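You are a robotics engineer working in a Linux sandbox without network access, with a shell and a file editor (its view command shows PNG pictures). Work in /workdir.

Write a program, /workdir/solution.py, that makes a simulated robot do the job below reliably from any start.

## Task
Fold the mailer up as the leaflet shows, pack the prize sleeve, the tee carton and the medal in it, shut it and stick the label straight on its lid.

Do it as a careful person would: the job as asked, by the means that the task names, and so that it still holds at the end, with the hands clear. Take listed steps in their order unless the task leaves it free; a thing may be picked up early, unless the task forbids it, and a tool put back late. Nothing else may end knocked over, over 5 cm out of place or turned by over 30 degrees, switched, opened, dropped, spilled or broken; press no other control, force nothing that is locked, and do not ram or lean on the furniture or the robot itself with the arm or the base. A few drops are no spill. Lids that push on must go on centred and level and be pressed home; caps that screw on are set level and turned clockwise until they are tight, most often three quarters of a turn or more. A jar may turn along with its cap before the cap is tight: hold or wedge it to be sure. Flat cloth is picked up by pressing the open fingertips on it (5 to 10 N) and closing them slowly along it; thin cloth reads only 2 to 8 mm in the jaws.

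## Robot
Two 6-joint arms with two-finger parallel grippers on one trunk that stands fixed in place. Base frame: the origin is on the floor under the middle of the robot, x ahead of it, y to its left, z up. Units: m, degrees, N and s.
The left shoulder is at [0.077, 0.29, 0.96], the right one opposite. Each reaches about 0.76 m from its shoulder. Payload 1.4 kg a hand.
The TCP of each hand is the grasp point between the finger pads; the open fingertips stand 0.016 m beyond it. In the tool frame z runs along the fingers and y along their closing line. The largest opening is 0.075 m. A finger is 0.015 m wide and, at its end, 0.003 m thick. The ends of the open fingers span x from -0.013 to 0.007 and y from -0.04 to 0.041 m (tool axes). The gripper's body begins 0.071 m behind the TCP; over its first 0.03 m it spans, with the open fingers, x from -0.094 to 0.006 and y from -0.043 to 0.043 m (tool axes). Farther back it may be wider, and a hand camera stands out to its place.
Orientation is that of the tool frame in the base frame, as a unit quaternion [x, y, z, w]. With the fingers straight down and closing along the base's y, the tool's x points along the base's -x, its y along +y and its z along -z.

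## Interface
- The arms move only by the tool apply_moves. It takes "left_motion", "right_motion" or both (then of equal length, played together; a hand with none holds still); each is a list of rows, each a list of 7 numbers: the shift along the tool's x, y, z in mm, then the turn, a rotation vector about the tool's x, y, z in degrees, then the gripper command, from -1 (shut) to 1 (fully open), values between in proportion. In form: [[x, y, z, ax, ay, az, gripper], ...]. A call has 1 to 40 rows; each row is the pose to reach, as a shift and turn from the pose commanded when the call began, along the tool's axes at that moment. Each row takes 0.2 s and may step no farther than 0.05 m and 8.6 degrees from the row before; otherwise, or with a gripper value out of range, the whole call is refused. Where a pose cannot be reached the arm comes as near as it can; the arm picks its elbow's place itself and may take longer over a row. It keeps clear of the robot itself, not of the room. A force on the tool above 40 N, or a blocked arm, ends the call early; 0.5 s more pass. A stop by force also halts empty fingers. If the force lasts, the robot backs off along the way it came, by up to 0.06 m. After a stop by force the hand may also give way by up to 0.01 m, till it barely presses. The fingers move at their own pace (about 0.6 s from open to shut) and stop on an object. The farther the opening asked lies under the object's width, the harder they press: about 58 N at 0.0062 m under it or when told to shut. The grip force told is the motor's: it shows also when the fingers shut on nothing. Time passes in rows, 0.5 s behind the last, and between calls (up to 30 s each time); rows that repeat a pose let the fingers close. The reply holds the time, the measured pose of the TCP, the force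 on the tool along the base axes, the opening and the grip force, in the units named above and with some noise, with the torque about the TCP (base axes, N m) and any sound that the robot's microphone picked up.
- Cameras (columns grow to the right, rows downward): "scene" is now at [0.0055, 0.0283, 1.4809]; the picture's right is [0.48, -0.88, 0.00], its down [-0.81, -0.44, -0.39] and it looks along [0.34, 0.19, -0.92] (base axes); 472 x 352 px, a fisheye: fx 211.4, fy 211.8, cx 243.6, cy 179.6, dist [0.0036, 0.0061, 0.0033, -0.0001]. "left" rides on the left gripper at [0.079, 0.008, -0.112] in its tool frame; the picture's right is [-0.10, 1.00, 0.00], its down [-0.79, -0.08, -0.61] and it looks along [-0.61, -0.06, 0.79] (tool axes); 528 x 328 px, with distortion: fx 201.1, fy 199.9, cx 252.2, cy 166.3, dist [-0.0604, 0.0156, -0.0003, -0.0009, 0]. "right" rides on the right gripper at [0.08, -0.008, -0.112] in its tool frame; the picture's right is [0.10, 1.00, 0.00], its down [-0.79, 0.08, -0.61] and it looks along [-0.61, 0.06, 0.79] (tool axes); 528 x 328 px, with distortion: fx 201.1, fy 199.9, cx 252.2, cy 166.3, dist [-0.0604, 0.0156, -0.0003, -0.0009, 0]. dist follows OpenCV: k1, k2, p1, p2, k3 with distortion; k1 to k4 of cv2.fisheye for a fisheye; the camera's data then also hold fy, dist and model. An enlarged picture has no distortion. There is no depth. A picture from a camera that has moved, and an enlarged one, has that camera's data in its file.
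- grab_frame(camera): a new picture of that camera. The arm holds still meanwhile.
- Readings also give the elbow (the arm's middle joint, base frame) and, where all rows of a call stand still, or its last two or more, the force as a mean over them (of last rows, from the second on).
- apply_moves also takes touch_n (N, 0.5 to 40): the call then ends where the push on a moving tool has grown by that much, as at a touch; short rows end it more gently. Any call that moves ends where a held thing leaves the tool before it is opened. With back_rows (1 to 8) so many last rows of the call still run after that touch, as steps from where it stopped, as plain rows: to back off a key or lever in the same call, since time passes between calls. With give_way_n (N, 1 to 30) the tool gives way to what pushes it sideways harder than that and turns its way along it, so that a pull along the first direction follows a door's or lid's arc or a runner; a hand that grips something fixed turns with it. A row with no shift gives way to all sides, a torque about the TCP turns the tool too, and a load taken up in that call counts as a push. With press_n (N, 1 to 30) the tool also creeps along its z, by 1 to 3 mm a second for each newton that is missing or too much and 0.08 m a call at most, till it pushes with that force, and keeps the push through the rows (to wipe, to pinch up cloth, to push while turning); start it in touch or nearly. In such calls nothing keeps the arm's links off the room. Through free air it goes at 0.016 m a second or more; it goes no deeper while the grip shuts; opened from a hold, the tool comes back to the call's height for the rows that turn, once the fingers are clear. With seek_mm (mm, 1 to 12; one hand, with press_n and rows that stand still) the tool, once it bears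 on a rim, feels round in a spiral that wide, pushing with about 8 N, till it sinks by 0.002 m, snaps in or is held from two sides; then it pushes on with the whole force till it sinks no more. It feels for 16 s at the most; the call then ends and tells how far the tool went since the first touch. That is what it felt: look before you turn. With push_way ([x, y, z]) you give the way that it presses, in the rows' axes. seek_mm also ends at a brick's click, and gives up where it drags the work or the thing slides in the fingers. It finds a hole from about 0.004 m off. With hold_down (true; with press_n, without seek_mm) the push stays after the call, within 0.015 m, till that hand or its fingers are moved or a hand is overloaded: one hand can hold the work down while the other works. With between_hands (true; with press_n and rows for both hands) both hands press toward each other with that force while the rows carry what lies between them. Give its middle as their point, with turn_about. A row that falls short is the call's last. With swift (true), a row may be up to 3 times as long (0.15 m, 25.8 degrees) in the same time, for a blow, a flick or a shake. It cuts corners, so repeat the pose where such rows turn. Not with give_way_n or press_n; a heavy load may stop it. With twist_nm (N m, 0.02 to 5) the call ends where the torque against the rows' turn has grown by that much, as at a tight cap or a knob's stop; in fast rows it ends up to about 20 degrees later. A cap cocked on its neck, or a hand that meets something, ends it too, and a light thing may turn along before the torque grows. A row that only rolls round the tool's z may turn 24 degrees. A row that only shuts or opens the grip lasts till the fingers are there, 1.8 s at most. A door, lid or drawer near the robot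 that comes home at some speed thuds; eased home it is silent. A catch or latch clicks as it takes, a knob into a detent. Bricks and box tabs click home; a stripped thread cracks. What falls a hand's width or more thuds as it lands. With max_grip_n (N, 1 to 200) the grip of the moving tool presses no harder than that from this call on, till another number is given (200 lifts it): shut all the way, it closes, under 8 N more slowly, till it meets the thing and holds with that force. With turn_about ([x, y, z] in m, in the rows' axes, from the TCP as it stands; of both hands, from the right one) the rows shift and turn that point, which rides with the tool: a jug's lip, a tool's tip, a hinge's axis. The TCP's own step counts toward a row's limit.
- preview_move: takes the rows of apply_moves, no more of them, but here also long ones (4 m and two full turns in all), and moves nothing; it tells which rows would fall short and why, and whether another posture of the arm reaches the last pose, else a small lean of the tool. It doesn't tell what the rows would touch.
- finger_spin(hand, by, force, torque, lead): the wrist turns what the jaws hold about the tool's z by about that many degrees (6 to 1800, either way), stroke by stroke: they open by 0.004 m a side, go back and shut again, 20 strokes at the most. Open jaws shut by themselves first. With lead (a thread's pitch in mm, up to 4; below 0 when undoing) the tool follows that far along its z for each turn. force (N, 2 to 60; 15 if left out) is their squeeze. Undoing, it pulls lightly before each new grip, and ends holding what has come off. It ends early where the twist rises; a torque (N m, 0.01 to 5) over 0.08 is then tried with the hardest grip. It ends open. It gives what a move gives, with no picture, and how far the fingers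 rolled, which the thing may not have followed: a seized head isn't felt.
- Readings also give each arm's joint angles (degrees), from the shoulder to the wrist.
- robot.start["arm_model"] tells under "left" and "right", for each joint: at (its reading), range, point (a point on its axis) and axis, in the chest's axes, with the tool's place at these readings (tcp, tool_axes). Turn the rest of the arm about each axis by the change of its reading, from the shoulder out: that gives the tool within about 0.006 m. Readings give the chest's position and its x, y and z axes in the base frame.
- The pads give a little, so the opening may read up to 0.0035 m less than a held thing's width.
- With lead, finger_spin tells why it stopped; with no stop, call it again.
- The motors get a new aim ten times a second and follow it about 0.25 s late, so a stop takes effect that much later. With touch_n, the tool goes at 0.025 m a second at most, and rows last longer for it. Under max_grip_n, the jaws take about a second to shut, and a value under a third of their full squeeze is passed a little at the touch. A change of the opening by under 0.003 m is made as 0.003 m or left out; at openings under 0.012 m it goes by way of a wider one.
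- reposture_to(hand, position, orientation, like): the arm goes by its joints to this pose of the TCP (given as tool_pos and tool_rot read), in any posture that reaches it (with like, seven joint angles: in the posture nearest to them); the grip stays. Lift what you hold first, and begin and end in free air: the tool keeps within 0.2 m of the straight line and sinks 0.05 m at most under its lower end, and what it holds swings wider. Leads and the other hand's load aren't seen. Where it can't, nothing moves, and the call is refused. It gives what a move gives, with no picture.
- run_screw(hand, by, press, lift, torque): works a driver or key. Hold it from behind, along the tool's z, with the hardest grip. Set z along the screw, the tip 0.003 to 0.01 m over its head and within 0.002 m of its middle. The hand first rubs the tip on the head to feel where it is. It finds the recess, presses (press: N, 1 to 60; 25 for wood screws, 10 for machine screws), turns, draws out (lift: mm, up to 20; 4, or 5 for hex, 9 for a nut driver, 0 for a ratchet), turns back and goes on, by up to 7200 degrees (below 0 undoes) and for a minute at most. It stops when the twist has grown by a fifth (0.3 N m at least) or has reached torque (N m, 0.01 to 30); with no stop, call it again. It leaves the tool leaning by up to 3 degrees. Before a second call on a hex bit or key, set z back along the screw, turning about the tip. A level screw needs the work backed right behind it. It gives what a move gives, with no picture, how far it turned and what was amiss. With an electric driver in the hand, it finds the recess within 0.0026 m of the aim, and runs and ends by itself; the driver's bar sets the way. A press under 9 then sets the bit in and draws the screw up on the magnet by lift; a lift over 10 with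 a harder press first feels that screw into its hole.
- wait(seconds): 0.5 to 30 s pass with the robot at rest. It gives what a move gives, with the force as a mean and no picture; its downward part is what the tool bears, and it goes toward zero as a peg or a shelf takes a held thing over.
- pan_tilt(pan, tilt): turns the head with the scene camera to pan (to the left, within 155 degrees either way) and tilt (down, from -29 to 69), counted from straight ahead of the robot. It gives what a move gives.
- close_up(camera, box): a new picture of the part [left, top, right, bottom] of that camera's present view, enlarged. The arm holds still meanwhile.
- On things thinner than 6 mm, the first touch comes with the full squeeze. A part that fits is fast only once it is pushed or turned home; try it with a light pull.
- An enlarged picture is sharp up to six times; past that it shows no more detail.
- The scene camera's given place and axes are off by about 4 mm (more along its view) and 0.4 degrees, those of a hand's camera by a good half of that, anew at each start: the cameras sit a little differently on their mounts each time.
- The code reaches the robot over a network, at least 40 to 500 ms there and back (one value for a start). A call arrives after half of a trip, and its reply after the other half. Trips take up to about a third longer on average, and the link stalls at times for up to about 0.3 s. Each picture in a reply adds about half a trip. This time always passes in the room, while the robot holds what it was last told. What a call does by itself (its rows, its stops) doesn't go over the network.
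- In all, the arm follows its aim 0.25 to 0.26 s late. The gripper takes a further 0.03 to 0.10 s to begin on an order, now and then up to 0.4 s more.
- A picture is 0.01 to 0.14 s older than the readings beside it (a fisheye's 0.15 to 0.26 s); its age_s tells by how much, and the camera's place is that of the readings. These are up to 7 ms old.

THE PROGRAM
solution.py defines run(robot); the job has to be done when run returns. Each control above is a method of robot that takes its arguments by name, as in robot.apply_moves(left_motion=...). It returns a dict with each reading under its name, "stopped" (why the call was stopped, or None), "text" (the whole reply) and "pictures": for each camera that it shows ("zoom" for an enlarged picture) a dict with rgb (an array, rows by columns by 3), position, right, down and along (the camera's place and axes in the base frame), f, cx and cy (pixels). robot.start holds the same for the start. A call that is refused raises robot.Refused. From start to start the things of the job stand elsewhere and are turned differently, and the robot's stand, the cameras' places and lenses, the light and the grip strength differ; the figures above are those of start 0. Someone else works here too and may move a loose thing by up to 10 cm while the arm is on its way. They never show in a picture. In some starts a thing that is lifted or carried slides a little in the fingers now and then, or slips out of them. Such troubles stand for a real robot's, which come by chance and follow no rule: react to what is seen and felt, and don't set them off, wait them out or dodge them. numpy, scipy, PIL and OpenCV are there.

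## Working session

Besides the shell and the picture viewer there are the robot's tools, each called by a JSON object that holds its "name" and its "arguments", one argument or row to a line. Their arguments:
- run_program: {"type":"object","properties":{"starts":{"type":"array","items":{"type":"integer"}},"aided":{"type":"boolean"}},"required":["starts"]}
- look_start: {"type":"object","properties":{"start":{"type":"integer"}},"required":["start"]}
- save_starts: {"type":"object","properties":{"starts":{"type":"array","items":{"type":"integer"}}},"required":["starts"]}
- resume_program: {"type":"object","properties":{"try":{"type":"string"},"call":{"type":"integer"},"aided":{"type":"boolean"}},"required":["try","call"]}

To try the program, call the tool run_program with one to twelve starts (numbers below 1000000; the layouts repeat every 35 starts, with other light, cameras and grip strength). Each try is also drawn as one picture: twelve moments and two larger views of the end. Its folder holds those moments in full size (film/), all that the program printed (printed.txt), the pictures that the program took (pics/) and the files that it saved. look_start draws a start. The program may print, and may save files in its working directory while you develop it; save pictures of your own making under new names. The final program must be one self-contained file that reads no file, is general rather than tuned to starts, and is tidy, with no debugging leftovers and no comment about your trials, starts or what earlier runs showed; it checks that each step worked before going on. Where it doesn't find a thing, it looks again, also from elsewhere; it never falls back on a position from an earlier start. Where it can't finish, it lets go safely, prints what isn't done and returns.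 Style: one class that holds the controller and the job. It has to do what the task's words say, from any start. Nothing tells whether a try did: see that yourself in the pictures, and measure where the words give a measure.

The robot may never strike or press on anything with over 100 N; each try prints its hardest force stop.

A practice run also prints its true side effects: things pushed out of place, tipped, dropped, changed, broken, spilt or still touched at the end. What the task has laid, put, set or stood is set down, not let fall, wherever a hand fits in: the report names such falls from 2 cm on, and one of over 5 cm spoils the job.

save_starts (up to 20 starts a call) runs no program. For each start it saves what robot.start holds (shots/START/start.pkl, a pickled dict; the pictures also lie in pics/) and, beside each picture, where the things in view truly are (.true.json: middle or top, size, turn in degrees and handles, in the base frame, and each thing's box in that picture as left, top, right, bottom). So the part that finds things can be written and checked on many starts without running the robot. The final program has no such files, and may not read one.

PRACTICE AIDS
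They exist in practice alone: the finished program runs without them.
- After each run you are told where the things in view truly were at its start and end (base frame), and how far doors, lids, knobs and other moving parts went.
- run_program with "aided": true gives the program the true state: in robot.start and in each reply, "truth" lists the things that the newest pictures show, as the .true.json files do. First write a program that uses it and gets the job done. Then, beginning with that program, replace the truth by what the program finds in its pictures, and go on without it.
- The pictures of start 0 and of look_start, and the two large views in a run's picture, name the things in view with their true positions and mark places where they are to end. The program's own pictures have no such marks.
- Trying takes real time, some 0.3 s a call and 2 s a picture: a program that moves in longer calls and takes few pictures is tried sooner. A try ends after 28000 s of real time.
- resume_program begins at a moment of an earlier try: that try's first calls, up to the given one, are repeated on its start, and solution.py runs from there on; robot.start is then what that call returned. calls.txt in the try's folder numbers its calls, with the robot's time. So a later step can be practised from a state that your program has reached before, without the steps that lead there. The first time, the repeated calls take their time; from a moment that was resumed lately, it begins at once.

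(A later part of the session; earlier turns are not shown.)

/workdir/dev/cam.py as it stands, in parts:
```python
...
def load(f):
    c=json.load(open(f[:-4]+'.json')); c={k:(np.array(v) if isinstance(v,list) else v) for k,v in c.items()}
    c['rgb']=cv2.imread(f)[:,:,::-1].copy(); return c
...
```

```bash
cd /workdir; cat src/b_vision.py src/e_calib.py src/f_look.py src/z_dev.py; cat dev/t_plan.py
```

```text
# ---------------------------------------------------------------- seeing

View = namedtuple('View', 'rgb seen eye corner pitch focal')  # a picture laid out on the table top


def project(camera, points):
    offset = (np.asarray(points) + TABLE) / 1000 - camera['position']
    x, y, z = (offset @ camera[axis] for axis in ('right', 'down', 'along'))
    k = camera.get('dist', np.zeros(5))
    if camera.get('model') == 'fisheye':
        radius = np.hypot(x, y) + 1e-9
        angle = np.arctan2(radius, z)
        scale = angle * np.polyval([*k[::-1], 1], angle ** 2) / radius
        x, y = x * scale, y * scale
    else:
        x, y = x / np.maximum(z, 1e-3), y / np.maximum(z, 1e-3)
        r2 = np.minimum(x * x + y * y, 4)
        scale = 1 + k[0] * r2 + k[1] * r2 ** 2 + np.clip(2 * (k[2] * y + k[3] * x), -0.1, 0.1)
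        x, y = x * scale + k[3] * r2, y * scale + k[2] * r2
    return np.stack([camera['cx'] + camera['f'] * x, camera['cy'] + camera.get('fy', camera['f']) * y], -1)


def top_view(camera, centre, radius, pitch, spheres):
    """Resample a picture on the table top; what the robot's spheres hide counts as not seen."""
    count, eye = int(radius / pitch / 16 + 1) * 32, camera['position'] * 1000 - TABLE
    corner = np.asarray(centre[:2]) - count * pitch / 2
    steps = (np.arange(count) + 0.5) * pitch
    grid = np.stack([*np.meshgrid(corner[0] + steps, corner[1] + steps), np.zeros((count, count))], -1)
    pixels = np.clip(project(camera, grid), -10, 5000).astype(np.float32)
    rgb = cv2.remap(camera['rgb'].astype(np.float32), pixels[..., 0], pixels[..., 1], cv2.INTER_LINEAR)
    inside = ((pixels > 1) & (pixels < np.array(camera['rgb'].shape[1::-1]) - 2)).all(-1)
    rays, (centres, radii) = grid[2::4, 2::4] - eye, spheres
    tangent = norm(centres - eye) ** 2 - radii ** 2
    hidden = (rays / norm(rays)[..., None] @ (centres - eye)[tangent > 0].T > np.sqrt(tangent[tangent > 0])).any(-1)
    return View(rgb, np.float32(inside & ~hidden.repeat(4, 0).repeat(4, 1)), eye, corner, pitch, camera['f'])


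def shadow(eye, points):
    """Where the rays from the eye through the points meet the table."""
    points = np.asarray(points, float)
    return eye[:2] + (points[..., :2] - eye[:2]) * eye[2] / np.maximum(eye[2] - points[..., 2:], 10)


def shrink(image, factor):
    return cv2.resize(image, None, fx=1 / factor, fy=1 / factor, interpolation=cv2.INTER_AREA)


def disc(view, radius):
    return cv2.getStructuringElement(cv2.MORPH_ELLIPSE, (round(radius / view.pitch) * 2 + 1,) * 2)


def colour_map(view, thing):
    """How much each pixel looks like the thing, from 0 to 1."""
    red, green, blue = np.moveaxis(cv2.GaussianBlur(view.rgb, (0, 0), 0.6), -1, 0) + 4

    def above(a, b, ratio, softness):
        return np.clip(np.log(a / b / ratio) / softness + 0.5, 0, 1)

    brown = (view.seen > 0) & (red > 1.15 * green) & (green > blue)
    table = [np.median(channel[brown]) if brown.any() else 100 for channel in (red, green, blue)]
    red, green, blue = red / table[0], green / table[1], blue / table[2]
    if thing == 'mailer':
        return above(green, red, 1.38, 0.45) * above(green, blue, 0.7, 0.1)
    if thing == 'table':
        return above(red, blue, 0.8, 0.1) * above(blue, red, 0.7, 0.1) * above(green, blue, 0.8, 0.1)
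    if thing == 'sleeve':
        colour = above(blue, green, 1.6, 0.4) * above(red, green, 0.85, 0.1)
    elif thing == 'tee carton':
        colour = above(red, green, 1.3, 0.25) * above(red, blue, 1.3, 0.2)
    elif thing == 'medal':
        gold = above(green, blue, 1.45, 0.3) * above(green, red, 0.8, 0.1) * above(red, green, 0.85, 0.1)
        case = above(blue, red, 1.5, 0.3) * above(blue, green, 1.18, 0.1) * above(green, red, 1.08, 0.1)
        colour = np.maximum(gold, case * cv2.dilate(gold, disc(view, 25)))
    else:
        bright = min(2.05 if thing == 'label' else 1.6, 220 / table[2])
        colour = above(blue, 1, bright, 0.3) * above(red, 1, 1.15, 0.1) * above(green, red, 0.95, 0.1)
    return cv2.morphologyEx(colour, cv2.MORPH_CLOSE, disc(view, 6))


def render(view, solids, coarse):
    """The share of each pixel, at a coarser pitch, that the solids' printed faces cover."""
    fine = 4
    canvas = np.zeros((len(view.seen) // coarse * fine,) * 2, np.uint8)
    for solid in sorted(solids, key=lambda faces: -norm(faces[0][0].mean(0) - view.eye)):
        for face, printed in solid:
            corners = (shadow(view.eye, face) - view.corner) * fine / coarse / view.pitch - 0.5
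            if cv2.contourArea(corners.astype(np.float32), oriented=True) > 0:
                cv2.fillPoly(canvas, [np.round(corners * 16).astype(np.int32)], 255 * printed, shift=4)
    return shrink(canvas, fine) / np.float32(255)


def missing(view, name, place, base=0):
    """Whether the view shows that a prize is not at this place."""
    top = render(view, [thing_solids(name, place, base)[0][:1]], 1) * view.seen
    return np.sum(top * colour_map(view, name)) < 0.3 * np.sum(top)


def likely_folds(view, colour, place, expected, doubts):
    """The fold angles, those in doubt within their ranges, with which the mailer covers its colour best."""
    def best(trials, coarse):
        vote = shrink((2 * colour - 1) * view.seen, coarse) * (coarse * view.pitch) ** 2
        return max(trials, key=lambda trial: np.sum(vote * render(view, mailer_solids(place, trial), coarse))
                   - sum(min(abs(trial[name] - expected[name]), 40) for name in doubts) * 2)

    def angles(name, step):
        return [expected[name], *np.linspace(*doubts[name], int(np.ptp(doubts[name]) / step) + 2)]

    folds = best([dict(expected, **dict(zip(doubts, trial))) for trial in product(*(angles(name, 24) for name in doubts))], 4)
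    for name in doubts:
        folds = best([dict(folds, **{name: angle}) for angle in angles(name, 4)], 2)
    return folds


def search(view, colour, solids_at, near, yaws, coarse):
    """The place, among these yaws and all shifts in view, at which a shape covers its colour best."""
    vote = shrink((colour - 0.25) * view.seen, coarse)
    half, found = len(vote) // 2, []
    for yaw in yaws:
        score = cv2.matchTemplate(np.pad(vote, half), render(view, solids_at((*near[:2], yaw)), coarse), cv2.TM_CCORR)
        _, best, _, shift = cv2.minMaxLoc(score)
        found.append((best, *(near[:2] + (np.array(shift) - half) * coarse * view.pitch), yaw))
    return np.array(max(found)[1:])


def sample(view, image, points):
    pixels = np.float32((points[..., :2] - view.corner) / view.pitch - 0.5)
    return map_coordinates(image, [pixels[..., 1], pixels[..., 0]], order=1)


def fit(view, colour, solids_for, guess, spread, reaches=(12, 7, 4, 2.5), start=None):
    """Refine a shape's parameters by the colour's edges, looked for ever nearer to the shape's own.

    Gives the parameters, their covariance, and the share of the shape's edges in view that were found.
    """
    def corners(parameters):
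        return shadow(view.eye, np.vstack([face for solid in solids_for(parameters) for face, printed in solid if printed]))

    guess, prior = np.array(guess, float), np.diag(np.r_[spread, 0.7] ** -2)  # the last is the edges' common inset
    values = guess.copy() if start is None else np.array(start, float)
    ends = np.cumsum([0] + [len(face) for solid in solids_for(values) for face, printed in solid if printed])
    following = np.concatenate([np.roll(np.arange(a, b), -1) for a, b in zip(ends, ends[1:])])
    for reach in reaches:
        now, shape = corners(values), render(view, solids_for(values), 1)
        sides = now[following] - now
        counts = np.minimum(norm(sides) // 4, 80).astype(int)
        edge = np.repeat(np.arange(len(now)), counts)
        along = np.concatenate([(np.arange(n) + 1) / (n + 1) for n in counts])[:, None]
        points, normals = now[edge] + sides[edge] * along, sides[edge, ::-1] * (1, -1) / norm(sides[edge])[:, None]
        shown = (sample(view, shape, points - normals * view.pitch) - sample(view, shape, points + normals * view.pitch) > 0.7) \
            & (sample(view, view.seen, points - 4 * normals) * sample(view, view.seen, points + 4 * normals) > 0.99)
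        if shown.sum() < 12:
            return guess, np.linalg.inv(prior)[:-1, :-1], 0.0
        edge, along, points, normals = edge[shown], along[shown], points[shown], normals[shown]
        blur = 0.4 + 0.4 * (norm(points - view.eye[:2]) ** 2 / view.eye[2] + view.eye[2]) / view.focal
        offsets = (reach + 3 * blur[:, None]) * np.linspace(-1, 1, 61)

        def profile(shift):
            return sample(view, colour * view.seen, points[:, None] + (offsets + shift)[..., None] * normals[:, None])

        inside = profile(-0.5 - blur[:, None])
        drop = inside - profile(0.5 + blur[:, None])
        strength = drop * (inside > 0.65) * (1 - 0.6 * np.linspace(-1, 1, 61) ** 2)
        best = np.arange(len(points)), strength.argmax(1)
        peak = np.maximum(drop - 0.6 * drop[best][:, None], 0) * (abs(offsets - offsets[best][:, None]) < 1 + 2 * blur[:, None])
        found, measured = strength[best] > 0.25, (peak * offsets).sum(1) / (peak.sum(1) + 1e-9)
        moves = np.array([corners(values + step) - now for step in 0.01 * np.eye(len(values))]) * 100
        slopes = np.vstack([((moves[:, edge] * (1 - along) + moves[:, following[edge]] * along) * normals).sum(-1), blur])
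        change = np.zeros(len(slopes))
        for _ in range(6):
            weights = found / (1 + ((measured - change @ slopes) / (blur + reach / 5)) ** 2) / (1.5 * blur) ** 2
            covariance = np.linalg.inv(slopes * weights @ slopes.T + prior)
            change = covariance @ (slopes * weights @ measured - prior @ np.r_[values - guess, 0])
        values += change[:-1]
    return values, covariance[:-1, :-1], np.mean(found & (abs(measured - change @ slopes) < 1 + blur))


    # ------------------------------------------------------------ calibration

    def camera_error(self, view, pivot, spread):
        """Shift and turn of a camera that lay its view on the flat blank, their covariance, and how well they do."""
        blank = mailer_solids(self.box, {})

        def seen(error):
            rot = matrix_of(error[3:])
            return [[((face - pivot - error[:3]) @ rot + pivot, printed) for face, printed in solid] for solid in blank]

        return fit(view, colour_map(view, 'mailer'), seen, np.zeros(6), spread, (30, 20, 12, 7, 4, 2.5, 1.5))

    def calibration_poses(self, hand, count):
        """Poses well above the things from which the hand sees the blank and that tell most about the arm."""
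        random, (centres, radii) = np.random.default_rng(0), hand_spheres(75)
        blank = to_world(self.box, [(x * s, y, 0) for s in (-1, 1) for x, y in ((200, 0), (110, -95), (115, 160), (55, 245))])
        middle = to_local(ROBOT, blank.mean(0)) * (SIDE[hand], 1, 1)
        options = []
        for _ in range(2500):
            rot = facing(*random.uniform((-170, -35, -25), (20, 45, 45)))
            pose = Pose(middle + random.uniform((-80, -160, 90), (200, 60, 150)), rot, 75)
            tcp, tool = placed(hand, pose, ROBOT)[:2]
            balls = centres @ tool.T + tcp
            x, y, z = ((blank - tcp) @ tool - CAMERA_MOUNT).T
            ahead, upward = 0.79 * z - 0.61 * x, 0.79 * x + 0.61 * z
            in_view = (abs(y) < 1.25 * ahead) & (abs(upward) < 0.8 * ahead) & (upward + 0.8 * abs(y) > 0.15 * ahead)
            if in_view.sum() >= 5 and reach_margin(hand, tcp, tool) > 7 and (balls[:, 2] - radii).min() > 88 \
                    and (self.room(balls, {}) - radii).min() > 30:
                options.append((pose, error_basis(hand, inverse(hand, tcp, tool))))
        chosen, covariance, noise = [], np.diag(ERROR_SPREAD ** 2), np.diag([1, 1, 1, 0.06, 0.06, 0.06])
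        for _ in range(min(count, len(options))):
            pose, basis = options.pop(np.argmax([np.linalg.det(b @ covariance @ b.T + noise) for _, b in options]))
            covariance -= covariance @ basis.T @ np.linalg.solve(basis @ covariance @ basis.T + noise, basis @ covariance)
            chosen.append(pose)
        return sorted(chosen, key=lambda pose: atan(pose.rot[0, 0], -pose.rot[1, 0]))

    def calibrate(self, hand):
        """Learn the arm's errors from its camera's views of the flat blank."""
        information = np.diag(ERROR_SPREAD ** -2)
        evidence, used, before = information @ ERROR_MEAN, 0, self.box
        for pose in self.calibration_poses(hand, 9):
            self.travel(hand, pose, ROBOT)
            view = self.view(hand, outline_points(mailer_solids(self.box, {})), 40)
            basis = error_basis(hand, inverse(hand, *self.read(hand)))
            expected = basis @ self.errors[hand]
            error, covariance, matched = self.camera_error(view, self.read(hand)[0] + expected[:3], [20] * 3 + [6] * 3)
            if matched > 0.6:
                weight = basis.T @ np.linalg.inv(covariance + np.diag([0.4] * 3 + [0.12] * 3) ** 2)
                information, evidence = information + weight @ basis, evidence + weight @ (expected + error)
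                self.errors[hand], used = np.linalg.solve(information, evidence), used + 1
        self.park(hand)
        self.watch()
        if used < 5 or norm((self.box - before) * (1, 1, 3)) > 3:
            raise RuntimeError('the blank was not seen well, or was moved meanwhile')

    # ------------------------------------------------------------ finding things

    def overview(self):
        """Top view of the whole table."""
        self.scene = self.call('grab_frame', camera='scene')['pictures']['scene']
        return self.on_table(top_view(self.camera('scene', self.scene), MIDDLE, 640, 3, self.robot_spheres()))

    def find_table(self):
        """Find the table's near edge and map the distance to the leaflet."""
        view = self.overview()
        share = (np.maximum(colour_map(view, 'table'), colour_map(view, 'mailer')) * view.seen).sum(0) / (view.seen.sum(0) + 1)
        ahead = view.corner[0] + np.arange(len(share)) * view.pitch
        self.edge = ahead[np.argmax(np.convolve(share, [1] * 5 + [-1] * 5, 'same') * (ahead > 100))]
        white = binary_fill_holes(np.pad(colour_map(view, 'leaflet') * view.seen > 0.5, ((0, 0), (0, 1)), 'maximum'))
        white = cv2.morphologyEx(np.uint8(white[:, :-1] & (ahead > self.edge)), cv2.MORPH_OPEN, disc(view, 36))
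        if not white.any():
            raise RuntimeError('the leaflet was not found')
        self.leaflet = view, np.maximum(distance_transform_edt(1 - white) * view.pitch - 6, 0)

    def measure(self, name, near, source='scene', **lie):
        """The place of a prize or the label near a spot, or None."""
        solids = partial(thing_solids, name, **lie)
        view = self.view(source, outline_points(solids(near)), 50)
        colour = colour_map(view, name)
        place = search(view, colour, solids, near, near[2] + np.arange(-90, 90, 6), 2)
        place, covariance, matched = fit(view, colour, solids, place, (10, 10, 10), (5, 3, 2))
        return place if matched > 0.55 and np.diag(covariance).max() < 2 else None

    def find(self, name):
        """Measure a thing where it was; else look over the whole table, at last with the hands out of the way."""
        for attempt in range(name not in self.things, 3):
            near = self.things.get(name)
            if attempt:
                self.park(*HANDS[:2 * attempt - 2])
                view = self.overview()
                near = search(view, colour_map(view, name), lambda place: thing_solids(name, place), MIDDLE, range(-180, 0, 20), 2)
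            place = self.measure(name, near)
            if place is not None:
                self.things[name] = place
                return place
        raise RuntimeError(f'the {name} was not found')

    def find_block(self):
        """Measure the label and the block that it lies on; the label's free end is its frame's -y."""
        if 'block' in self.things:
            self.things['label'] = np.r_[to_world(self.things['block'], -BLOCK_BEHIND_LABEL)[:2], self.things['block'][2]]
        try:
            label = self.find('label')
        finally:
            self.things.pop('label', None)
        label[2] = wrap(label[2] + 90, 180) - 90
        self.things['block'] = np.r_[to_world(label, BLOCK_BEHIND_LABEL)[:2], label[2]]
        return label

    def watch(self, doubts=None):
        """Measure the mailer's place and folds; doubts give a range for each fold that is not known roughly."""
        names = list(self.folds)

        def solids(values):
            return mailer_solids(values[:3], dict(self.folds, **dict(zip(names, values[3:]))))

        for attempt in range(3):
            near = self.box
            if attempt or near is None:
                view = self.overview()
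                near = search(view, colour_map(view, 'mailer'), solids, MIDDLE, range(-180, 180, 8), 4)
            view = self.view('scene', outline_points(solids(near)), 45)
            colour = colour_map(view, 'mailer')
            near = search(view, colour, solids, near, near[2] + np.arange(-24, 25, 4), 4)
            near = fit(view, colour, solids, near, (20, 20, 10), (10, 5, 3))[0]
            values = [*near, *likely_folds(view, colour, near, self.folds, doubts or {}).values()]
            values, covariance, self.matched = fit(view, colour, solids, values, [5, 5, 3] + [3] * len(names), (5, 3, 2))
            if self.matched > 0.45 and np.diag(covariance)[:3].max() < 2:
                self.box, self.folds = values[:3], dict(zip(names, values[3:]))
                return
        raise RuntimeError('the mailer was not recognised')



# ================================================================ development only
import pickle, time, traceback, os, zlib, base64, sys
np.set_printoptions(precision=1, suppress=True, linewidth=220)
LOG = open('log.txt', 'w')
def log(*a): print(*a, file=LOG, flush=True)
SHORT = {'front wall': 'front', 'back wall': 'back', 'lid': 'lid', 'tuck flap': 'flap'}
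for _s in HANDS:
    for _k, _v in {'outer wall': 'outer', 'wall top': 'top', 'inner wall': 'inner', 'front ear': 'front ear', 'back ear': 'back ear', 'lid wing': 'wing'}.items(): SHORT[f'{_s} {_k}'] = f'{_s} {_v}'
def abbr(n): return {'front': 'F', 'back': 'B', 'lid': 'L', 'flap': 'T'}.get(n) or n[0].upper() + ''.join(w[0] for w in n.split()[1:])
class Halt(Exception): pass
class Dev(MailerJob):
    n = 0; truth = {}; index = 0; STOP = 99; TRIES = 99
    def say(self, *a): log(f'[{self.n} {self.reply["time_s"]:.0f}s]', *a)
    def call(self, control, **k):
        try: r = super().call(control, **k)
        except Exception as e:
            self.n += 1; self.say('REFUSED', str(e)[:300]); raise
        self.n += 1
        if control in ('apply_moves', 'wait'):
            for line in r['text'].split('\n'):
                key = line.split(':')[0]
                if not (key.startswith(('time_s', 'left_', 'right_', 'chest', 'head pan', 'truth', 'stops so far')) or 'joints allow' in key): self.say('  !', self.stack(), line[:200])
            with open('moves.txt', 'a') as f:
                print(self.n, self.stack(), *(f"{h[0]} tip {self.where(h) if self.box is not None else ''} lag {self.actual(h)[0] - self.aim[h][0]} w {self.width(h):.1f} F {np.array(r[h + '_ft_force']).round()}" for h in HANDS if h + '_motion' in k or norm(self.aim[h][4])), file=f)
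        if r.get('pictures') and control in ('grab_frame', 'close_up'):
            self.truth = {t['name']: t for t in r.get('truth') or []}
            pic = dict(next(iter(r['pictures'].values()))); pic['rgb'] = cv2.imencode('.png', pic['rgb'][:, :, ::-1])[1]
            with open(f'p_{self.n:04d}.pkl', 'wb') as f:
                pickle.dump(dict(source=k['camera'], control=control, picture=pic, stack=self.stack(), reply={a: b for a, b in self.reply.items() if a not in ('pictures', 'arm_model', 'text')}, truth=self.truth, state=self.state(False)), f)
        return r
    def stack(self):
        f, names = sys._getframe(), []
        while f: names.append(f.f_code.co_name); f = f.f_back
        names = [n for n in names[::-1] if hasattr(MailerJob, n) and n not in ('call', 'send', 'run', 'attempt', 'fold')]
        return '>'.join(n for n, m in zip(names, [None] + names) if n != m)
    def state(self, full=True):
        s = {k: v for k, v in self.__dict__.items() if k not in ('robot', 'reply', 'scene', 'truth', 'leaflet', 'STOP', 'TRIES')}
        if full and self.leaflet is not None:
            v = self.leaflet[0]; s['leaflet'] = (tuple(v._replace(rgb=None, seen=None)), np.uint8(np.minimum(self.leaflet[1].round(), 255)))
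            s['scene'] = dict(self.scene, rgb=np.zeros_like(self.scene['rgb']))
        return s
    def restore(self, blob):
        s = pickle.loads(zlib.decompress(base64.b64decode(blob))); s['leaflet'] = View(*s['leaflet'][0]), np.float64(s['leaflet'][1]); self.__dict__.update(s)
    def true_place(self, name, d=0):
        t = self.truth.get(name)
        return t and 'centre' in t and np.array([t['centre'][0] * 1000, t['centre'][1] * 1000, t['yaw'] + d])
    def peek(self, tag, *cams):
        for c in cams: self.call('grab_frame', camera=c)
        T0 = dict(self.truth) if cams else {}
        self.view('scene', outline_points(mailer_solids(self.box, self.folds)), 20); T0.update(self.truth); self.truth = T0
        T = {SHORT.get(n[7:]): t.get('now') for n, t in self.truth.items() if SHORT.get(n[7:])}; p = self.true_place('mailer')
        self.say('peek', tag, '' if p is None else f"off {wrap(p - self.box)} tilt {self.truth['mailer']['tilt']}", ' '.join(f'{abbr(n)}={T[n]:.0f}' for n in self.folds if abs(T.get(n, 0)) > 2.5))
    def watch(self, doubts=None):
        self.doubts = doubts
        try: super().watch(doubts)
        finally:
            T = {SHORT.get(n[7:]): t.get('now') for n, t in self.truth.items() if SHORT.get(n[7:])}; p = self.true_place('mailer')
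            self.say('watch', self.box, f'm{self.matched:.2f}', '' if p is None or self.box is None else f"err {wrap(self.box - p)} tilt {self.truth['mailer']['tilt']}",
                     ' '.join(f"{abbr(n)}={a:.0f}" + (f"({T[n]:.0f})" if n in T and abs(T[n] - a) > 2.5 else '') for n, a in self.folds.items() if max(abs(a), abs(T.get(n, 0))) > 3.5))
    def measure(self, name, near, source='scene', **lie):
        self.asked = name, near, source, lie; r = super().measure(name, near, source, **lie); p = self.true_place({'sleeve': 'prize sleeve'}.get(name, name), 0 if name == 'label' else -90)
        self.say('measure', name, source, r, '' if p is None or r is None else f"err {wrap(r - p, np.array([999, 999, 90]))}"); return r
    def check_grip(self, hand, *a): self.say('grip', self.stack(), hand, f'{self.width(hand):.1f}'); super().check_grip(hand, *a)
    def plan(self): super().plan(); self.say('plan edge', self.edge, {n: f'{p} {self.fitness(n, p)[0]:.0f}' for n, p in self.stations.items()})
    def calibrate(self, hand): super().calibrate(hand); self.say('errors', hand, self.errors[hand] * np.r_[[1] * 6, [10] * 4, [1] * 11])
    def shift(self, name, used): self.say('SHIFT', name, self.things.get(name)); super().shift(name, used); self.say('shifted to', self.things.get(name))
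    def steps(self):
        def wrapped(index, name, step):
            def go():
                if index >= self.STOP: raise Halt
                self.index = index
                with open(f'ck_{self.n:04d}.b64', 'wb') as f: f.write(base64.b64encode(zlib.compress(pickle.dumps(self.state()))))
                self.say('== STEP', index, name)
                try: return step()
                except (RuntimeError, self.robot.Refused) as e:
                    self.say('FAILED', name, ':', str(e)[:150], '/', e.__context__, [f.name for f in traceback.extract_tb(e.__traceback__)][2:]); print('retry', self.n, name, ':', str(e)[:80])
                    self.TRIES -= 1
                    if self.TRIES <= 0: raise Halt
                    raise
            return go
        return {name: wrapped(i, name, step) for i, (name, step) in enumerate(super().steps().items()) if i >= self.index}
    def run(self):
        t = time.time()
        try: super().run()
        except Halt: print('halt at', self.index)
        except Exception: log(traceback.format_exc()); print(traceback.format_exc()[-400:])
        self.say('END real', round(time.time() - t), 'cpu', round(time.process_time()))
import sys,time; sys.path.insert(0,'/workdir/dev')
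from S import *
NM={'sleeve':'prize sleeve','tee carton':'tee carton','medal':'medal'}
L=pickle.load(open('/workdir/data/layouts.pkl','rb'))
def mk(s):
    st=pickle.load(open(f'/workdir/shots/{s}/start.pkl','rb')); l=L[s]; T=l['T']
    class R: start=st
    j=MailerJob(R); j.edge=l['edge']; v=View(*l['leaflet'][0]); m=np.uint8(l['leaflet'][1]<=0); n,lab,stt,_=cv2.connectedComponentsWithStats(m); j.leaflet=v,l['leaflet'][1]
    P=lambda n,d=0:np.array([T[n]['centre'][0]*1000,T[n]['centre'][1]*1000,T[n]['yaw']+d])
    j.box=P('mailer'); j.things={n:P(NM[n],-90) for n in NM}; j.label=P('label'); j.things['block']=np.r_[to_world(j.label,BLOCK_BEHIND_LABEL)[:2],j.label[2]]
    return j
if __name__=='__main__':
  for s in map(int,sys.argv[1:]) if sys.argv[1:] else range(35):
    j=mk(s); t=time.time(); j.plan(); place,folds=j.box,{}; w=[]
    for n,g in j.stations.items(): w.append(j.box_ease(folds,j.way(place,g,folds)).min()); place,folds=g,STATIONS[n][0]
    print(s,int(j.edge),j.things['block'][:2].astype(int),' '.join(f"{n[0]}{n.split()[-1][0]}({p[0]:.0f},{p[1]:.0f},{p[2]:.0f})={j.fitness(n,p)[0]:.0f}" .replace('=9','') for n,p in j.stations.items()),'way',[(i,round(x)) for i,x in enumerate(w) if x<5],f'{time.time()-t:.0f}s',flush=True)
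```

```bash
cd /workdir; grep -h '  !' runs/074_*/log.txt | grep -v "sound\|click" | cut -c1-260 | head -50; cat dev/ed.py; cat dev/mk
```

```text
[175 400s]   ! fold_front>lift>approach>travel left hand out of reach, approached as far as the arm can: row 20 (row 20: the arm would meet the other arm; short by 0.016 m and 0.0 degrees)
[176 401s]   ! fold_front>lift>approach>travel left hand out of reach, approached as far as the arm can: row 1 (row 1: the arm would meet the other arm; short by 0.022 m and 2.0 degrees)
[177 403s]   ! let_go>release>draw_off left hand out of reach, approached as far as the arm can: row 4 (row 4: the arm would meet the other arm; short by 0.026 m and 0.0 degrees)
[344 856s]   ! fold_side>move stopped in row 5 (left hand): the held thing left the tool; the commanded pose is now the measured one
[394 971s]   ! fold_side>move stopped in row 15 (left hand): the force on the tool passed its limit at 40 N (the readings are from after the stop); the commanded pose is now the measured one
[191 458s]   ! fold_front>lift>approach>travel left hand out of reach, approached as far as the arm can: row 20 (row 20: the arm would meet the other arm; short by 0.023 m and 3.0 degrees)
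[192 460s]   ! let_go>release>draw_off left hand out of reach, approached as far as the arm can: row 4 (row 4: the arm would meet the other arm; short by 0.025 m and 1.0 degrees)
[220 534s]   ! fold_front>lift>approach>travel left hand out of reach, approached as far as the arm can: row 20 (row 20: the arm would meet the other arm; short by 0.019 m and 3.0 degrees)
[221 535s]   ! fold_front>lift>approach>travel left hand out of reach, approached as far as the arm can: row 1 (row 1: the arm would meet the other arm; short by 0.028 m and 4.0 degrees)
[222 536s]   ! let_go>release>draw_off left hand out of reach, approached as far as the arm can: row 4 (row 4: the arm would meet the other arm; short by 0.025 m and 1.0 degrees)
[233 566s]   ! fold_front>lift>approach>travel left hand out of reach, approached as far as the arm can: row 26 (row 26: the arm would meet the other arm; short by 0.004 m and 0.0 degrees)
[234 567s]   ! fold_front>lift>approach>travel left hand out of reach, approached as far as the arm can: row 1 (row 1: the arm would meet the other arm; short by 0.036 m and 0.0 degrees)
[235 569s]   ! let_go>release>draw_off left hand out of reach, approached as far as the arm can: row 4 (row 4: the arm would meet the other arm; short by 0.025 m and 1.0 degrees)
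[236 570s]   ! let_go>release>draw_off right hand out of reach, approached as far as the arm can: row 1 (row 1: the arm would meet the other arm; short by 0.006 m and 1.0 degrees)
[237 571s]   ! let_go>release>draw_off left hand out of reach, approached as far as the arm can: row 1 (row 1: the arm would meet the other arm; short by 0.038 m and 0.0 degrees)
[238 573s]   ! let_go>release>draw_off left hand out of reach, approached as far as the arm can: row 4 (row 4: the arm would meet the other arm; short by 0.01 m and 0.0 degrees)
[240 575s]   ! let_go>release>park>travel left hand out of reach, approached as far as the arm can: row 1 (row 1: the arm would meet the other arm; short by 0.039 m and 5.0 degrees)
[241 576s]   ! let_go>release>draw_off right hand out of reach, approached as far as the arm can: row 1 (row 1: the arm would meet the other arm; short by 0.034 m and 5.0 degrees)
[297 724s]   ! fold_side>move stopped in row 9 (left hand): the held thing left the tool; the commanded pose is now the measured one
[337 814s]   ! fold_side>move stopped in row 21 (left hand): the force on the tool passed its limit at 42 N (the readings are from after the stop); the commanded pose is now the measured one
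[302 742s]   ! fold_side>clamp>move stopped in row 5 (left hand): the held thing left the tool; the commanded pose is now the measured one
[359 860s]   ! fold_side>clamp>move stopped in row 3 (left hand): the force on the tool passed its limit at 41 N (the readings are from after the stop); the commanded pose is now the measured one
[278 715s]   ! fold_side>lift>move stopped in row 13 (left hand): the force on the tool passed its limit at 40 N (the readings are from after the stop); the commanded pose is now the measured one
[312 795s]   ! fold_side>move stopped in row 6 (left hand): the held thing left the tool; the commanded pose is now the measured one
[352 893s]   ! fold_side>move stopped in row 5 (right hand): the held thing left the tool; the commanded pose is now the measured one
[483 1198s]   ! lay_label>move left hand out of reach, approached as far as the arm can: row 15 (row 15: joint 6 at its end (1 is at the shoulder); short by 0.004 m and 7.0 degrees)
[484 1199s]   ! lay_label>move left hand out of reach, approached as far as the arm can: row 1 (row 1: joint 6 at its end (1 is at the shoulder); short by 0.005 m and 8.0 degrees)
[485 1200s]   ! lay_label>move left hand out of reach, approached as far as the arm can: row 1 (row 1: joint 6 at its end (1 is at the shoulder); short by 0.003 m and 7.0 degrees)
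[486 1201s]   ! lay_label>move left hand out of reach, approached as far as the arm can: row 1 (row 1: joint 6 at its end (1 is at the shoulder); short by 0.004 m and 8.0 degrees)
[487 1202s]   ! lay_label>move left hand out of reach, approached as far as the arm can: row 1 (row 1: joint 6 at its end (1 is at the shoulder); short by 0.003 m and 8.0 degrees)
[131 325s]   ! fold_front>lift>approach>travel left hand out of reach, approached as far as the arm can: row 21 (row 21: the arm would meet the other arm; short by 0.024 m and 3.0 degrees)
[132 327s]   ! let_go>release>draw_off left hand out of reach, approached as far as the arm can: row 4 (row 4: the arm would meet the other arm; short by 0.02 m and 1.0 degrees)
[133 328s]   ! let_go>release>draw_off left hand out of reach, approached as far as the arm can: row 1 (row 1: the arm would meet the other arm; short by 0.047 m and 1.0 degrees)
[134 329s]   ! let_go>release>draw_off right hand out of reach, approached as far as the arm can: row 1 (row 1: the arm would meet the other arm; short by 0.005 m and 1.0 degrees)
[135 331s]   ! let_go>release>draw_off left hand out of reach, approached as far as the arm can: row 1 (row 1: the arm would meet the other arm; short by 0.039 m and 0.0 degrees)
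[136 333s]   ! let_go>release>draw_off left hand out of reach, approached as far as the arm can: row 4 (row 4: the arm would meet the other arm; short by 0.024 m and 1.0 degrees)
[148 367s]   ! fold_front>lift>approach>travel left hand out of reach, approached as far as the arm can: row 24 (row 24: the arm would meet the other arm; short by 0.033 m and 0.0 degrees)
[149 369s]   ! let_go>release>draw_off left hand out of reach, approached as far as the arm can: row 4 (row 4: the arm would meet the other arm; short by 0.016 m and 0.0 degrees)
[150 370s]   ! let_go>release>draw_off left hand out of reach, approached as far as the arm can: row 1 (row 1: the arm would meet the other arm; short by 0.043 m and 2.0 degrees)
[168 426s]   ! fold_front>lift>approach>travel left hand out of reach, approached as far as the arm can: row 21 (row 21: the arm would meet the other arm; short by 0.023 m and 3.0 degrees)
[169 428s]   ! let_go>release>draw_off left hand out of reach, approached as far as the arm can: row 4 (row 4: the arm would meet the other arm; short by 0.024 m and 0.0 degrees)
[179 461s]   ! fold_front>lift>approach>travel left hand out of reach, approached as far as the arm can: row 23 (row 23: the arm would meet the other arm; short by 0.014 m and 0.0 degrees)
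[180 462s]   ! fold_front>lift>approach>travel left hand out of reach, approached as far as the arm can: row 1 (row 1: the arm would meet the other arm; short by 0.048 m and 0.0 degrees)
[181 464s]   ! let_go>release>draw_off left hand out of reach, approached as far as the arm can: row 4 (row 4: the arm would meet the other arm; short by 0.02 m and 0.0 degrees)
[182 466s]   ! let_go>release>draw_off left hand out of reach, approached as far as the arm can: row 1 (row 1: the arm would meet the other arm; short by 0.024 m and 0.0 degrees)
[182 466s]   ! let_go>release>draw_off right hand out of reach, approached as far as the arm can: row 1 (row 1: the arm would meet the other arm; short by 0.022 m and 3.0 degrees)
[184 472s]   ! let_go>release>park>travel right hand out of reach, approached as far as the arm can: row 15 (row 15: joint 4 at its end (1 is at the shoulder); short by 0.02 m and 2.0 degrees)
[158 328s]   ! fold_front>lift>approach>travel left hand out of reach, approached as far as the arm can: row 20 (row 20: the arm would meet the other arm; short by 0.011 m and 2.0 degrees)
[159 329s]   ! fold_front>lift>approach>travel left hand out of reach, approached as far as the arm can: row 1 (row 1: the arm would meet the other arm; short by 0.044 m and 6.0 degrees)
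[160 331s]   ! let_go>release>draw_off left hand out of reach, approached as far as the arm can: row 4 (row 4: the arm would meet the other arm; short by 0.023 m and 1.0 degrees)
import glob
def rep(a,b,n=1):
    hits=[(f,open(f).read()) for f in sorted(glob.glob('/workdir/src/[a-z]_*.py'))]; c=sum(s.count(a) for _,s in hits)
    assert c==n,(c,a)
    for f,s in hits:
        if a in s: open(f,'w').write(s.replace(a,b))
def redef(name,new):
    import re
    for f in sorted(glob.glob('/workdir/src/[a-w]_*.py')):
        s=open(f).read(); ind=re.match(r' *',new.lstrip('\n'))[0] if new else '    '
        m=re.search(rf'^{ind}def {name}\(.*?\n(?=\n*(?: {{0,{len(ind)}}}\S|\Z))',s,re.S|re.M)
        if m: open(f,'w').write(s[:m.start()]+(new.strip('\n')+'\n' if new else '')+s[m.end()+(0 if new else 1):]); return
    raise KeyError(name)
#!/usr/bin/env python3
# usage: mk [stop=N] [tries=N] [from=RUN_START:CALL[:STOP[:tag]],...] [x=file]
import sys,glob,os,pickle,zlib,base64
a=dict(x.split('=') for x in sys.argv[1:])
s=''.join(open(f).read() for f in sorted(glob.glob('/workdir/src/[a-w]_*.py')))+open('/workdir/src/z_dev.py').read()
if 'x' in a: s+=open('/workdir/src/'+a['x']).read()
s+=f"def run(robot):\n    j = Dev(robot)\n    j.STOP, j.TRIES = {a.get('stop',99)}, {a.get('tries',99)}\n"
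un=lambda f:pickle.loads(zlib.decompress(base64.b64decode(open(f).read())))
for item in a['from'].split(',') if 'from' in a else []:
    r,c,stop,tag=(item.split(':')+['',''])[:4]; c=int(c); d='/workdir/runs/'+(r if os.path.isdir('/workdir/runs/'+r) else r.replace('_','_start'))
    f=[f for f in sorted(glob.glob(d+'/ck_*.b64')) if int(f[-8:-4])<=c][-1]; st=un(f)
    if int(f[-8:-4])!=c: st.update(pickle.load(open(f'{d}/p_{c:04d}.pkl','rb'))['state'])
    t=[float(l.split()[1]) for l in open(d+'/calls.txt') if l.split()[0]==str(c)][0]
    s+=f"    if abs(robot.start['time_s'] - {t}) < 0.6:\n        j.restore({base64.b64encode(zlib.compress(pickle.dumps(st)))!r}); j.STOP = {stop or 'j.STOP'}; Dev.TAG = {tag!r}\n"
if 'from' in a: s+="    assert j.n or robot.start['time_s'] < 1, robot.start['time_s']\n"
s+="    j.run()\n"
open('/workdir/solution.py','w').write(s); compile(s,'s','exec')
```

```bash
cd /workdir; grep -l "passed its limit" runs/074_*/log.txt; for s in 0:394 3:337 ; do r=${s%:*}; c=${s#*:}; awk -v c=$c '$1>=c-3 && $1<=c+1' runs/074_start$r/moves.txt | cut -c1-200; done; grep -B3 -A1 "^359 " runs/074_*/moves.txt | grep -A1 -B3 "359 fold_side>clamp" | cut -c1-220; cat src/x2.py src/x3.py
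```

```text
runs/074_start0/log.txt
runs/074_start12/log.txt
runs/074_start17/log.txt
runs/074_start19/log.txt
runs/074_start3/log.txt
runs/074_start5/log.txt
391 fold_side>approach>travel r tip [231.   -6.5  84.1] lag [-2.3 -0.6 -1.7] w 36.4 F [ 1. -1.  0.]
393 fold_side>move r tip [84.5 -5.8 68.7] lag [-1.5 -1.7  0.9] w 30.0 F [ 1. -3.  3.]
394 fold_side>move r tip [ 69.7 -19.2  19.2] lag [-14.   -5.2   8.9] w 29.2 F [ 2.  1. -0.]
395 let_go>release>draw_off r tip [ 77.5 -33.6  97.5] lag [-0.7 -0.9  0.2] w 49.2 F [-1. -3. -0.]
334 fold_side>take>clamp>move l tip [ 45.7 -51.2  37.6] lag [-1.1  1.6  0.4] w 2.6 F [-0. -0.  2.]
335 fold_side>carry l tip [ 54.3 -66.4  38. ] lag [ 1.7 -0.5  0.7] w 2.6 F [ 0. -0.  0.]
336 fold_side>move l tip [ 44.3 -52.3  36.1] lag [-2.   0.  -1.2] w 2.6 F [ 1. -1. 12.]
338 fold_side>lift>pinch>approach>travel r tip [166.2 -24.2  68.5] lag [-2.3  2.  -0.1] w 74.5 F [ 0. -1.  0.]
runs/074_start17/moves.txt-356 fold_side>move l tip [ 87.3 -14.5  66.4] lag [-10.    3.9  -1.1] w 30.1 F [-1.  4.  5.]
runs/074_start17/moves.txt-357 fold_side>move l tip [70.6 -3.9 56.8] lag [-0.2  0.6 46.4] w 32.6 F [-12.   8.  31.]
runs/074_start17/moves.txt-358 fold_side>move l tip [64.6  5.4 58.1] lag [  9.1 -15.3  48.7] w 9.9 F [-11.   2.  28.]
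runs/074_start17/moves.txt:359 fold_side>clamp>move l tip [61.9 11.6 63.9] lag [ 15.  -16.6  54.1] w 0.0 F [-1.  1.  2.]
runs/074_start17/moves.txt-360 let_go>release>draw_off l tip [ 64.5  -6.7 135.4] lag [-0.7  1.2 -5.2] w 19.8 F [-0.  1. -1.]
def run(robot):
    j = MailerJob(robot); rng = np.random.default_rng(int(abs(j.read('left')[0][0]) * 100)); j.call('pan_tilt', pan=0, tilt=60); j.park(*sorted(HANDS, key=lambda hand: SIDE[hand] * j.read(hand)[0][1]))
    POSES = [p for _, needs in STATIONS.values() for _, options in needs for poses in options for p in poses] + [on_label(60, 0), HOLD_LABEL] * 6
    HOLD = [p[0] for p in HOLD_FLAT[:4]] + [HOLD_FRONT, HOLD_FRONT, astride(HOLD_BACK, (85, 82)), HOLD_SIDE, HOLD_LABEL]
    out, t0 = [], time.time()
    def rows(h, tcps, tool, w):
        p, R = j.sent[h]; return [np.r_[(t - p) @ R, vector_of(R.T @ tool), w].tolist() for t in tcps]
    for k in range(18):
        g = HANDS[k // 9]; h = OTHER[g]; place = rng.uniform((350, -50, -110), (450, 50, -70))
        j.travel(h, Pose((330, 330, 230), facing(-70, 30), 75 * (k % 2)), ROBOT); j.travel(g, shifted(HOLD[k % 9], 170 * Z), place); n = 0
        for _ in range(300):
            d = rng.normal(size=3) * 0.7 + (0, -SIDE[h], 0); d /= norm(d)
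            tcp, tool = placed(h, POSES[rng.integers(len(POSES))], place + (0, 0, rng.uniform(-25, 25)))[:2]
            tcp = j.read(g)[0] + j.read(g)[1] @ rng.uniform((-60, -30, -130), (60, 30, 0)) - tool @ rng.uniform((-60, -30, -130), (60, 30, 0))
            path = tcp + np.outer(np.linspace(260, 60, 21), d)
            q = inverse(h, path, np.broadcast_to(tool, (21, 3, 3)))
            if np.minimum(q - JOINT_RANGE[0], JOINT_RANGE[1] - q).min() < 2: continue
            try: r = robot.preview_move(**{h + '_motion': rows(h, path, tool, j.width(h) // 38 * 2 - 1)})
            except robot.Refused as e: log(e); continue
            out.append((h, path, tool, j.width(h), j.read(g), r['text'])); n += 1
            if n >= 28: break
    pickle.dump(out, open('prev.pkl', 'wb')); print(len(out), time.time() - t0)

def _run(self):
    rnd = np.random.default_rng(int(self.read('left')[0][0] * 10)); self.park('left', 'right'); out = []; t = time.time()
    while time.time() - t < 200:
        place = rnd.uniform((380, 40, -70), (480, 200, -25))
        hold = Pose((rnd.uniform(110, 170), 0, 0), facing(*rnd.uniform((-90, 0, 0), (0, 45, 30))), 0)
        work = (scooping(FRONT_RIM) + [pinching(FRONT_RIM)])[rnd.integers(5)]
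        H = placed('right', hold, place)[:2]; W = placed('left', work, place)[:2]
        way = np.array([rnd.uniform(-.5, .5), -1, rnd.uniform(0, .5)]); way /= norm(way); base = W[0] + rnd.uniform((-20, 0, 0), (20, 0, 60))
        L = [(base + way * d, W[1]) for d in [-170] + list(range(-130, 120, 8))]
        if reach_margin('right', *H) < 3 or min(reach_margin('left', *p) for p in L[:20]) < 2: continue
        def rows(h, P): return [np.r_[(p - self.sent[h][0]) @ self.sent[h][1], vector_of(self.sent[h][1].T @ r), 0].tolist() for p, r in P]
        try: r = self.robot.preview_move(left_motion=rows('left', [self.sent['left']] + L), right_motion=rows('right', [H] * (len(L) + 1)))
        except self.robot.Refused as e: log(e); continue
        out.append((H, L, r['text']))
    pickle.dump(out, open('prev.pkl', 'wb')); print(len(out))
Dev.run = _run
```

```bash
cd /workdir; grep "passed its limit" runs/074_*/log.txt | cut -c1-150; for s in 12:337 19:278; do r=${s%:*}; c=${s#*:}; awk -v c=$c '$1>=c-2 && $1<=c+1' runs/074_start$r/moves.txt | cut -c1-200; done; for r in 3 5; do for c in $(grep "passed its limit" runs/074_start$r/log.txt | sed 's/^\[\([0-9]*\) .*/\1/'); do echo $r; awk -v c=$c '$1>=c-2 && $1<=c+0' runs/074_start$r/moves.txt | cut -c1-200; done; done
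```

```text
runs/074_start0/log.txt:[394 971s]   ! fold_side>move stopped in row 15 (left hand): the force on the tool passed its limit at 40 N (the readings are 
runs/074_start0/log.txt:[399 983s] FAILED folding the right side wall : a move was cut short (stopped in row 15 (left hand): the force on the tool pas
runs/074_start12/log.txt:[337 814s]   ! fold_side>move stopped in row 21 (left hand): the force on the tool passed its limit at 42 N (the readings are
runs/074_start12/log.txt:[343 827s] FAILED folding the left side wall : a move was cut short (stopped in row 21 (left hand): the force on the tool pas
runs/074_start17/log.txt:[359 860s]   ! fold_side>clamp>move stopped in row 3 (left hand): the force on the tool passed its limit at 41 N (the reading
runs/074_start17/log.txt:[364 872s] FAILED folding the left side wall : a move was cut short (stopped in row 3 (left hand): the force on the tool pass
runs/074_start19/log.txt:[278 715s]   ! fold_side>lift>move stopped in row 13 (left hand): the force on the tool passed its limit at 40 N (the reading
runs/074_start19/log.txt:[283 726s] FAILED folding the left side wall : a move was cut short (stopped in row 13 (left hand): the force on the tool pas
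runs/074_start3/log.txt:[372 932s]   ! fold_side>move stopped in row 2 (left hand): the force on the tool passed its limit at 40 N (the readings are f
runs/074_start3/log.txt:[377 944s] FAILED folding the right side wall : a move was cut short (stopped in row 2 (left hand): the force on the tool pass
runs/074_start5/log.txt:[344 812s]   ! fold_side>move stopped in row 17 (left hand): the force on the tool passed its limit at 40 N (the readings are 
runs/074_start5/log.txt:[349 824s] FAILED folding the left side wall : a move was cut short (stopped in row 17 (left hand): the force on the tool pass
336 fold_side>move l tip [ 89.3 -14.3  65.3] lag [-10.2   5.3  -2.2] w 30.0 F [-2.  5. 10.]
337 fold_side>move l tip [ 55.  -12.3  61.6] lag [ -6.7 -14.5  51.4] w 32.3 F [-0. -1.  5.]
338 let_go>release>draw_off l tip [ 60.8 -26.2 133.3] lag [ 0.4  3.9 -6.6] w 52.4 F [-0.  0. -1.]
276 fold_side>lift>approach>travel l tip [206.9 -15.4  73.8] lag [-0.4 -0.1 -0.3] w 39.8 F [-0.  1.  1.]
278 fold_side>lift>move l tip [185.  -11.4  19.9] lag [ 1.4 16.4  0.8] w 39.8 F [ 0. -0.  0.]
279 let_go>release>draw_off l tip [208.3 -19.8  90.5] lag [ 0.6 -1.2  2.1] w 59.8 F [ 1. -0.  0.]
3
370 fold_side>move r tip [82.9 -6.8 67.2] lag [-2.7 -0.2 -0.6] w 30.7 F [-0. -4.  4.]
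371 fold_side>move r tip [ 68.6 -17.1   6.7] lag [-12.5  -0.1  -3.2] w 33.3 F [-1. -1.  1.]
372 fold_side>move r tip [ 72.1 -14.5   7.5] lag [-10.8   7.8  -1.2] w 21.5 F [-0. -1. -1.]
3
375 let_go>release>draw_off l tip [ 62.3 -55.4 113.7] lag [-1.6  1.  -2.1] w 22.9 F [ 0. -1. -1.]
376 let_go>release>park>travel l tip [ 349.  -134.4  219.8] lag [-1.3  0.3 -0.2] w 75.1 F [ 0. -0. -0.]
5
343 fold_side>move l tip [ 83.5 -15.8  68. ] lag [-11.1  -0.3   0.4] w 31.2 F [-1.  3.  8.]
344 fold_side>move l tip [59.3 -9.6 65.4] lag [-4.4 -7.8 55. ] w 29.5 F [-0.  0.  6.]
5
347 let_go>release>draw_off r tip [ 91.2   1.8 107.8] lag [-0.9  0.9 -2.8] w 22.5 F [ 0. -1. -1.]
348 let_go>release>park>travel r tip [ 491.8 -211.6  221.3] lag [ 3.1 -1.1  1.3] w 75.0 F [-2.  1. -1.]
```

```bash
cd /workdir; python3 - <<'E'
import pickle,glob,numpy as np
for r,a,b in (('0',375,397),('3',350,374),('19',335,360)):
    for f in sorted(glob.glob(f'runs/074_start{r}/p_*.pkl')):
        n=int(f[-8:-4])
        if a<=n<=b:
            p=pickle.load(open(f,'rb')); R=p['reply']; print(r,n,p['stack'][:40],np.round(R['left_ft_force']),np.round(R['right_ft_force']),np.round(R['left_joint angles']))
E
sed -n '370,373p' runs/074_start3/calls.txt | cut -c1-250
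```

```text
0 382 fold_side>lift>watch>view [-1.  0. 12.] [0. 0. 1.] [ 28.  19.   0. 132.  11.  66. -53.]
0 384 fold_side>lift>approach>check_place>view [ 0. -0.  9.] [ 0. -1.  1.] [ 28.  19.   0. 132.  11.  66. -53.]
0 390 fold_side>watch>view [-0. -0. 14.] [ 0. -0.  1.] [ 28.  19.   0. 131.  12.  66. -53.]
0 392 fold_side>approach>check_place>view [-1. -1. 13.] [ 1. -1.  0.] [ 28.  19.   0. 131.  12.  66. -53.]
3 350 fold_side>lift>pinch>approach>check_plac [ 0. -2. 11.] [ 0. -1. -0.] [ 22.  12.   0. 140.   7.  66. -61.]
3 359 fold_side>lift>watch>view [-0.  0. 13.] [ 2. -0.  0.] [ 22.  12.   0. 140.   7.  66. -61.]
3 361 fold_side>lift>approach>check_place>view [ 1. -2. 10.] [-1.  0.  1.] [ 22.  12.   0. 140.   7.  66. -61.]
3 367 fold_side>watch>view [ 0.  1. 14.] [ 0. -1. -0.] [ 22.  13.   0. 139.   7.  66. -60.]
3 369 fold_side>approach>check_place>view [ 0. -1. 11.] [-1. -1.  0.] [ 22.  13.   0. 139.   7.  66. -60.]
19 339 fold_side>lift>watch>view [-1.  1. 15.] [0. 0. 1.] [ 26.  21.   0. 128.  15.  64. -54.]
19 341 fold_side>lift>approach>check_place>view [-0. -1. 13.] [-1.  0. -1.] [ 26.  21.   0. 128.  15.  64. -54.]
19 347 fold_side>watch>view [-1. -0. 14.] [ 0.  1. -1.] [ 26.  21.   0. 129.  15.  64. -54.]
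19 349 fold_side>approach>check_place>view [ 0. -0. 13.] [-0. -0.  0.] [ 26.  21.   0. 129.  15.  64. -54.]
19 360 watch>view [1. 1. 0.] [-1.  0. -0.] [-35.   1.   0. 105.  78.  89. -34.]
370 925.0 s apply_moves
371 930.4 s apply_moves
372 931.5 s apply_moves
373 933.8 s apply_moves
```

```bash
cd /workdir; for s in 10 26 0 21; do echo "-- $s"; grep -o "plan edge.*'ear'" runs/074_start$s/log.txt | head -1; awk '/STEP 3/{f=1} /STEP 4/{f=0} /STEP 2/{g=1} (f||g)&&/watch/{print $1,$4,$5,$6,$7} /STEP 4/{g=0}' runs/074_start$s/log.txt | head -12 | cut -c1-50; done
```

```text
-- 10
plan edge 318.0 {'front': '[435. 120. -42.] 6', 'ear'
[57 [485.9 65.6 135.3] m0.80
[92 [517.6 85.8 88.1] m0.77
[99 [530.5 102.3 60.1] m0.79
[106 [512.8 114. 22.3] m0.84
[113 [506.5 114.8 4.4] m0.85
[121 [479.6 107.7 -14.3] m0.82
[128 [463.3 111.7 -25.2] m0.81
[135 [453.3 115.2 -31.7] m0.79
[136 [453.2 115.1 -31.7] m0.80
[144 [445. 117.1 -36.2] m0.79
[151 [442.6 117.5 -37.6] m0.79
[158 [441.9 117.7 -38.1] m0.79
-- 26
plan edge 228.0 {'front': '[420. 140. -42.] 9', 'ear'
[57 [497.5 102. 54.8] m0.83
[104 [471.3 149.2 19. ]
[111 [442.6 132.2 -22.1] m0.85
[118 [431.2 135.8 -32.9] m0.83
[125 [426.2 138.1 -37.7] m0.84
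[132 [425.3 138.3 -38.2] m0.84
[146 [425.3 138.5 -38.2] m0.81
[157 [425. 138.5 -38. ]
[166 [416.6 124.2 -42.8] m0.82
[183 [417.8 131.1 -42.1] m0.90
-- 0
plan edge 270.0 {'front': '[405.  80. -42.] 9', 'ear'
[57 [485.2 -34.5 128.1] m0.81
[105 [485.4 1.8 83.2] m0.77
[112 [463.8 23.9 49.1] m0.79
[119 [444.6 48.5 15.4] m0.82
[126 [432.1 68.6 -18.4] m0.80
[133 [419.2 75.7 -33.2] m0.79
[140 [412.9 79.9 -38.1] m0.79
[147 [411.4 79.7 -38.8] m0.78
[148 [410.8 79.3 -38.8] m0.79
[163 [410.6 78.8 -38.4] m0.76
[174 [409.6 77.7 -38. ]
[183 [404.4 63.6 -42.1] m0.78
-- 21
plan edge 324.0 {'front': '[450. 120. -42.] 5', 'ear'
[57 [ 461.7 -67.7 -128.4]
[91 [459.2 15.2 -90.6] m0.80
[98 [454.1 105.2 -51.4] m0.78
[105 [455.8 117.1 -43.4] m0.78
[119 [455.9 116.9 -43.2] m0.75
[130 [455. 116.1 -42.6] m0.75
[142 [452.6 90.8 -47. ]
[156 [445.5 73.5 -50.8] m0.77
[164 [453.3 120.3 -41.1] m0.77
[174 [455.4 118.6 -40.7] m0.78
[188 [448. 81.5 -46.7] m0.77
```

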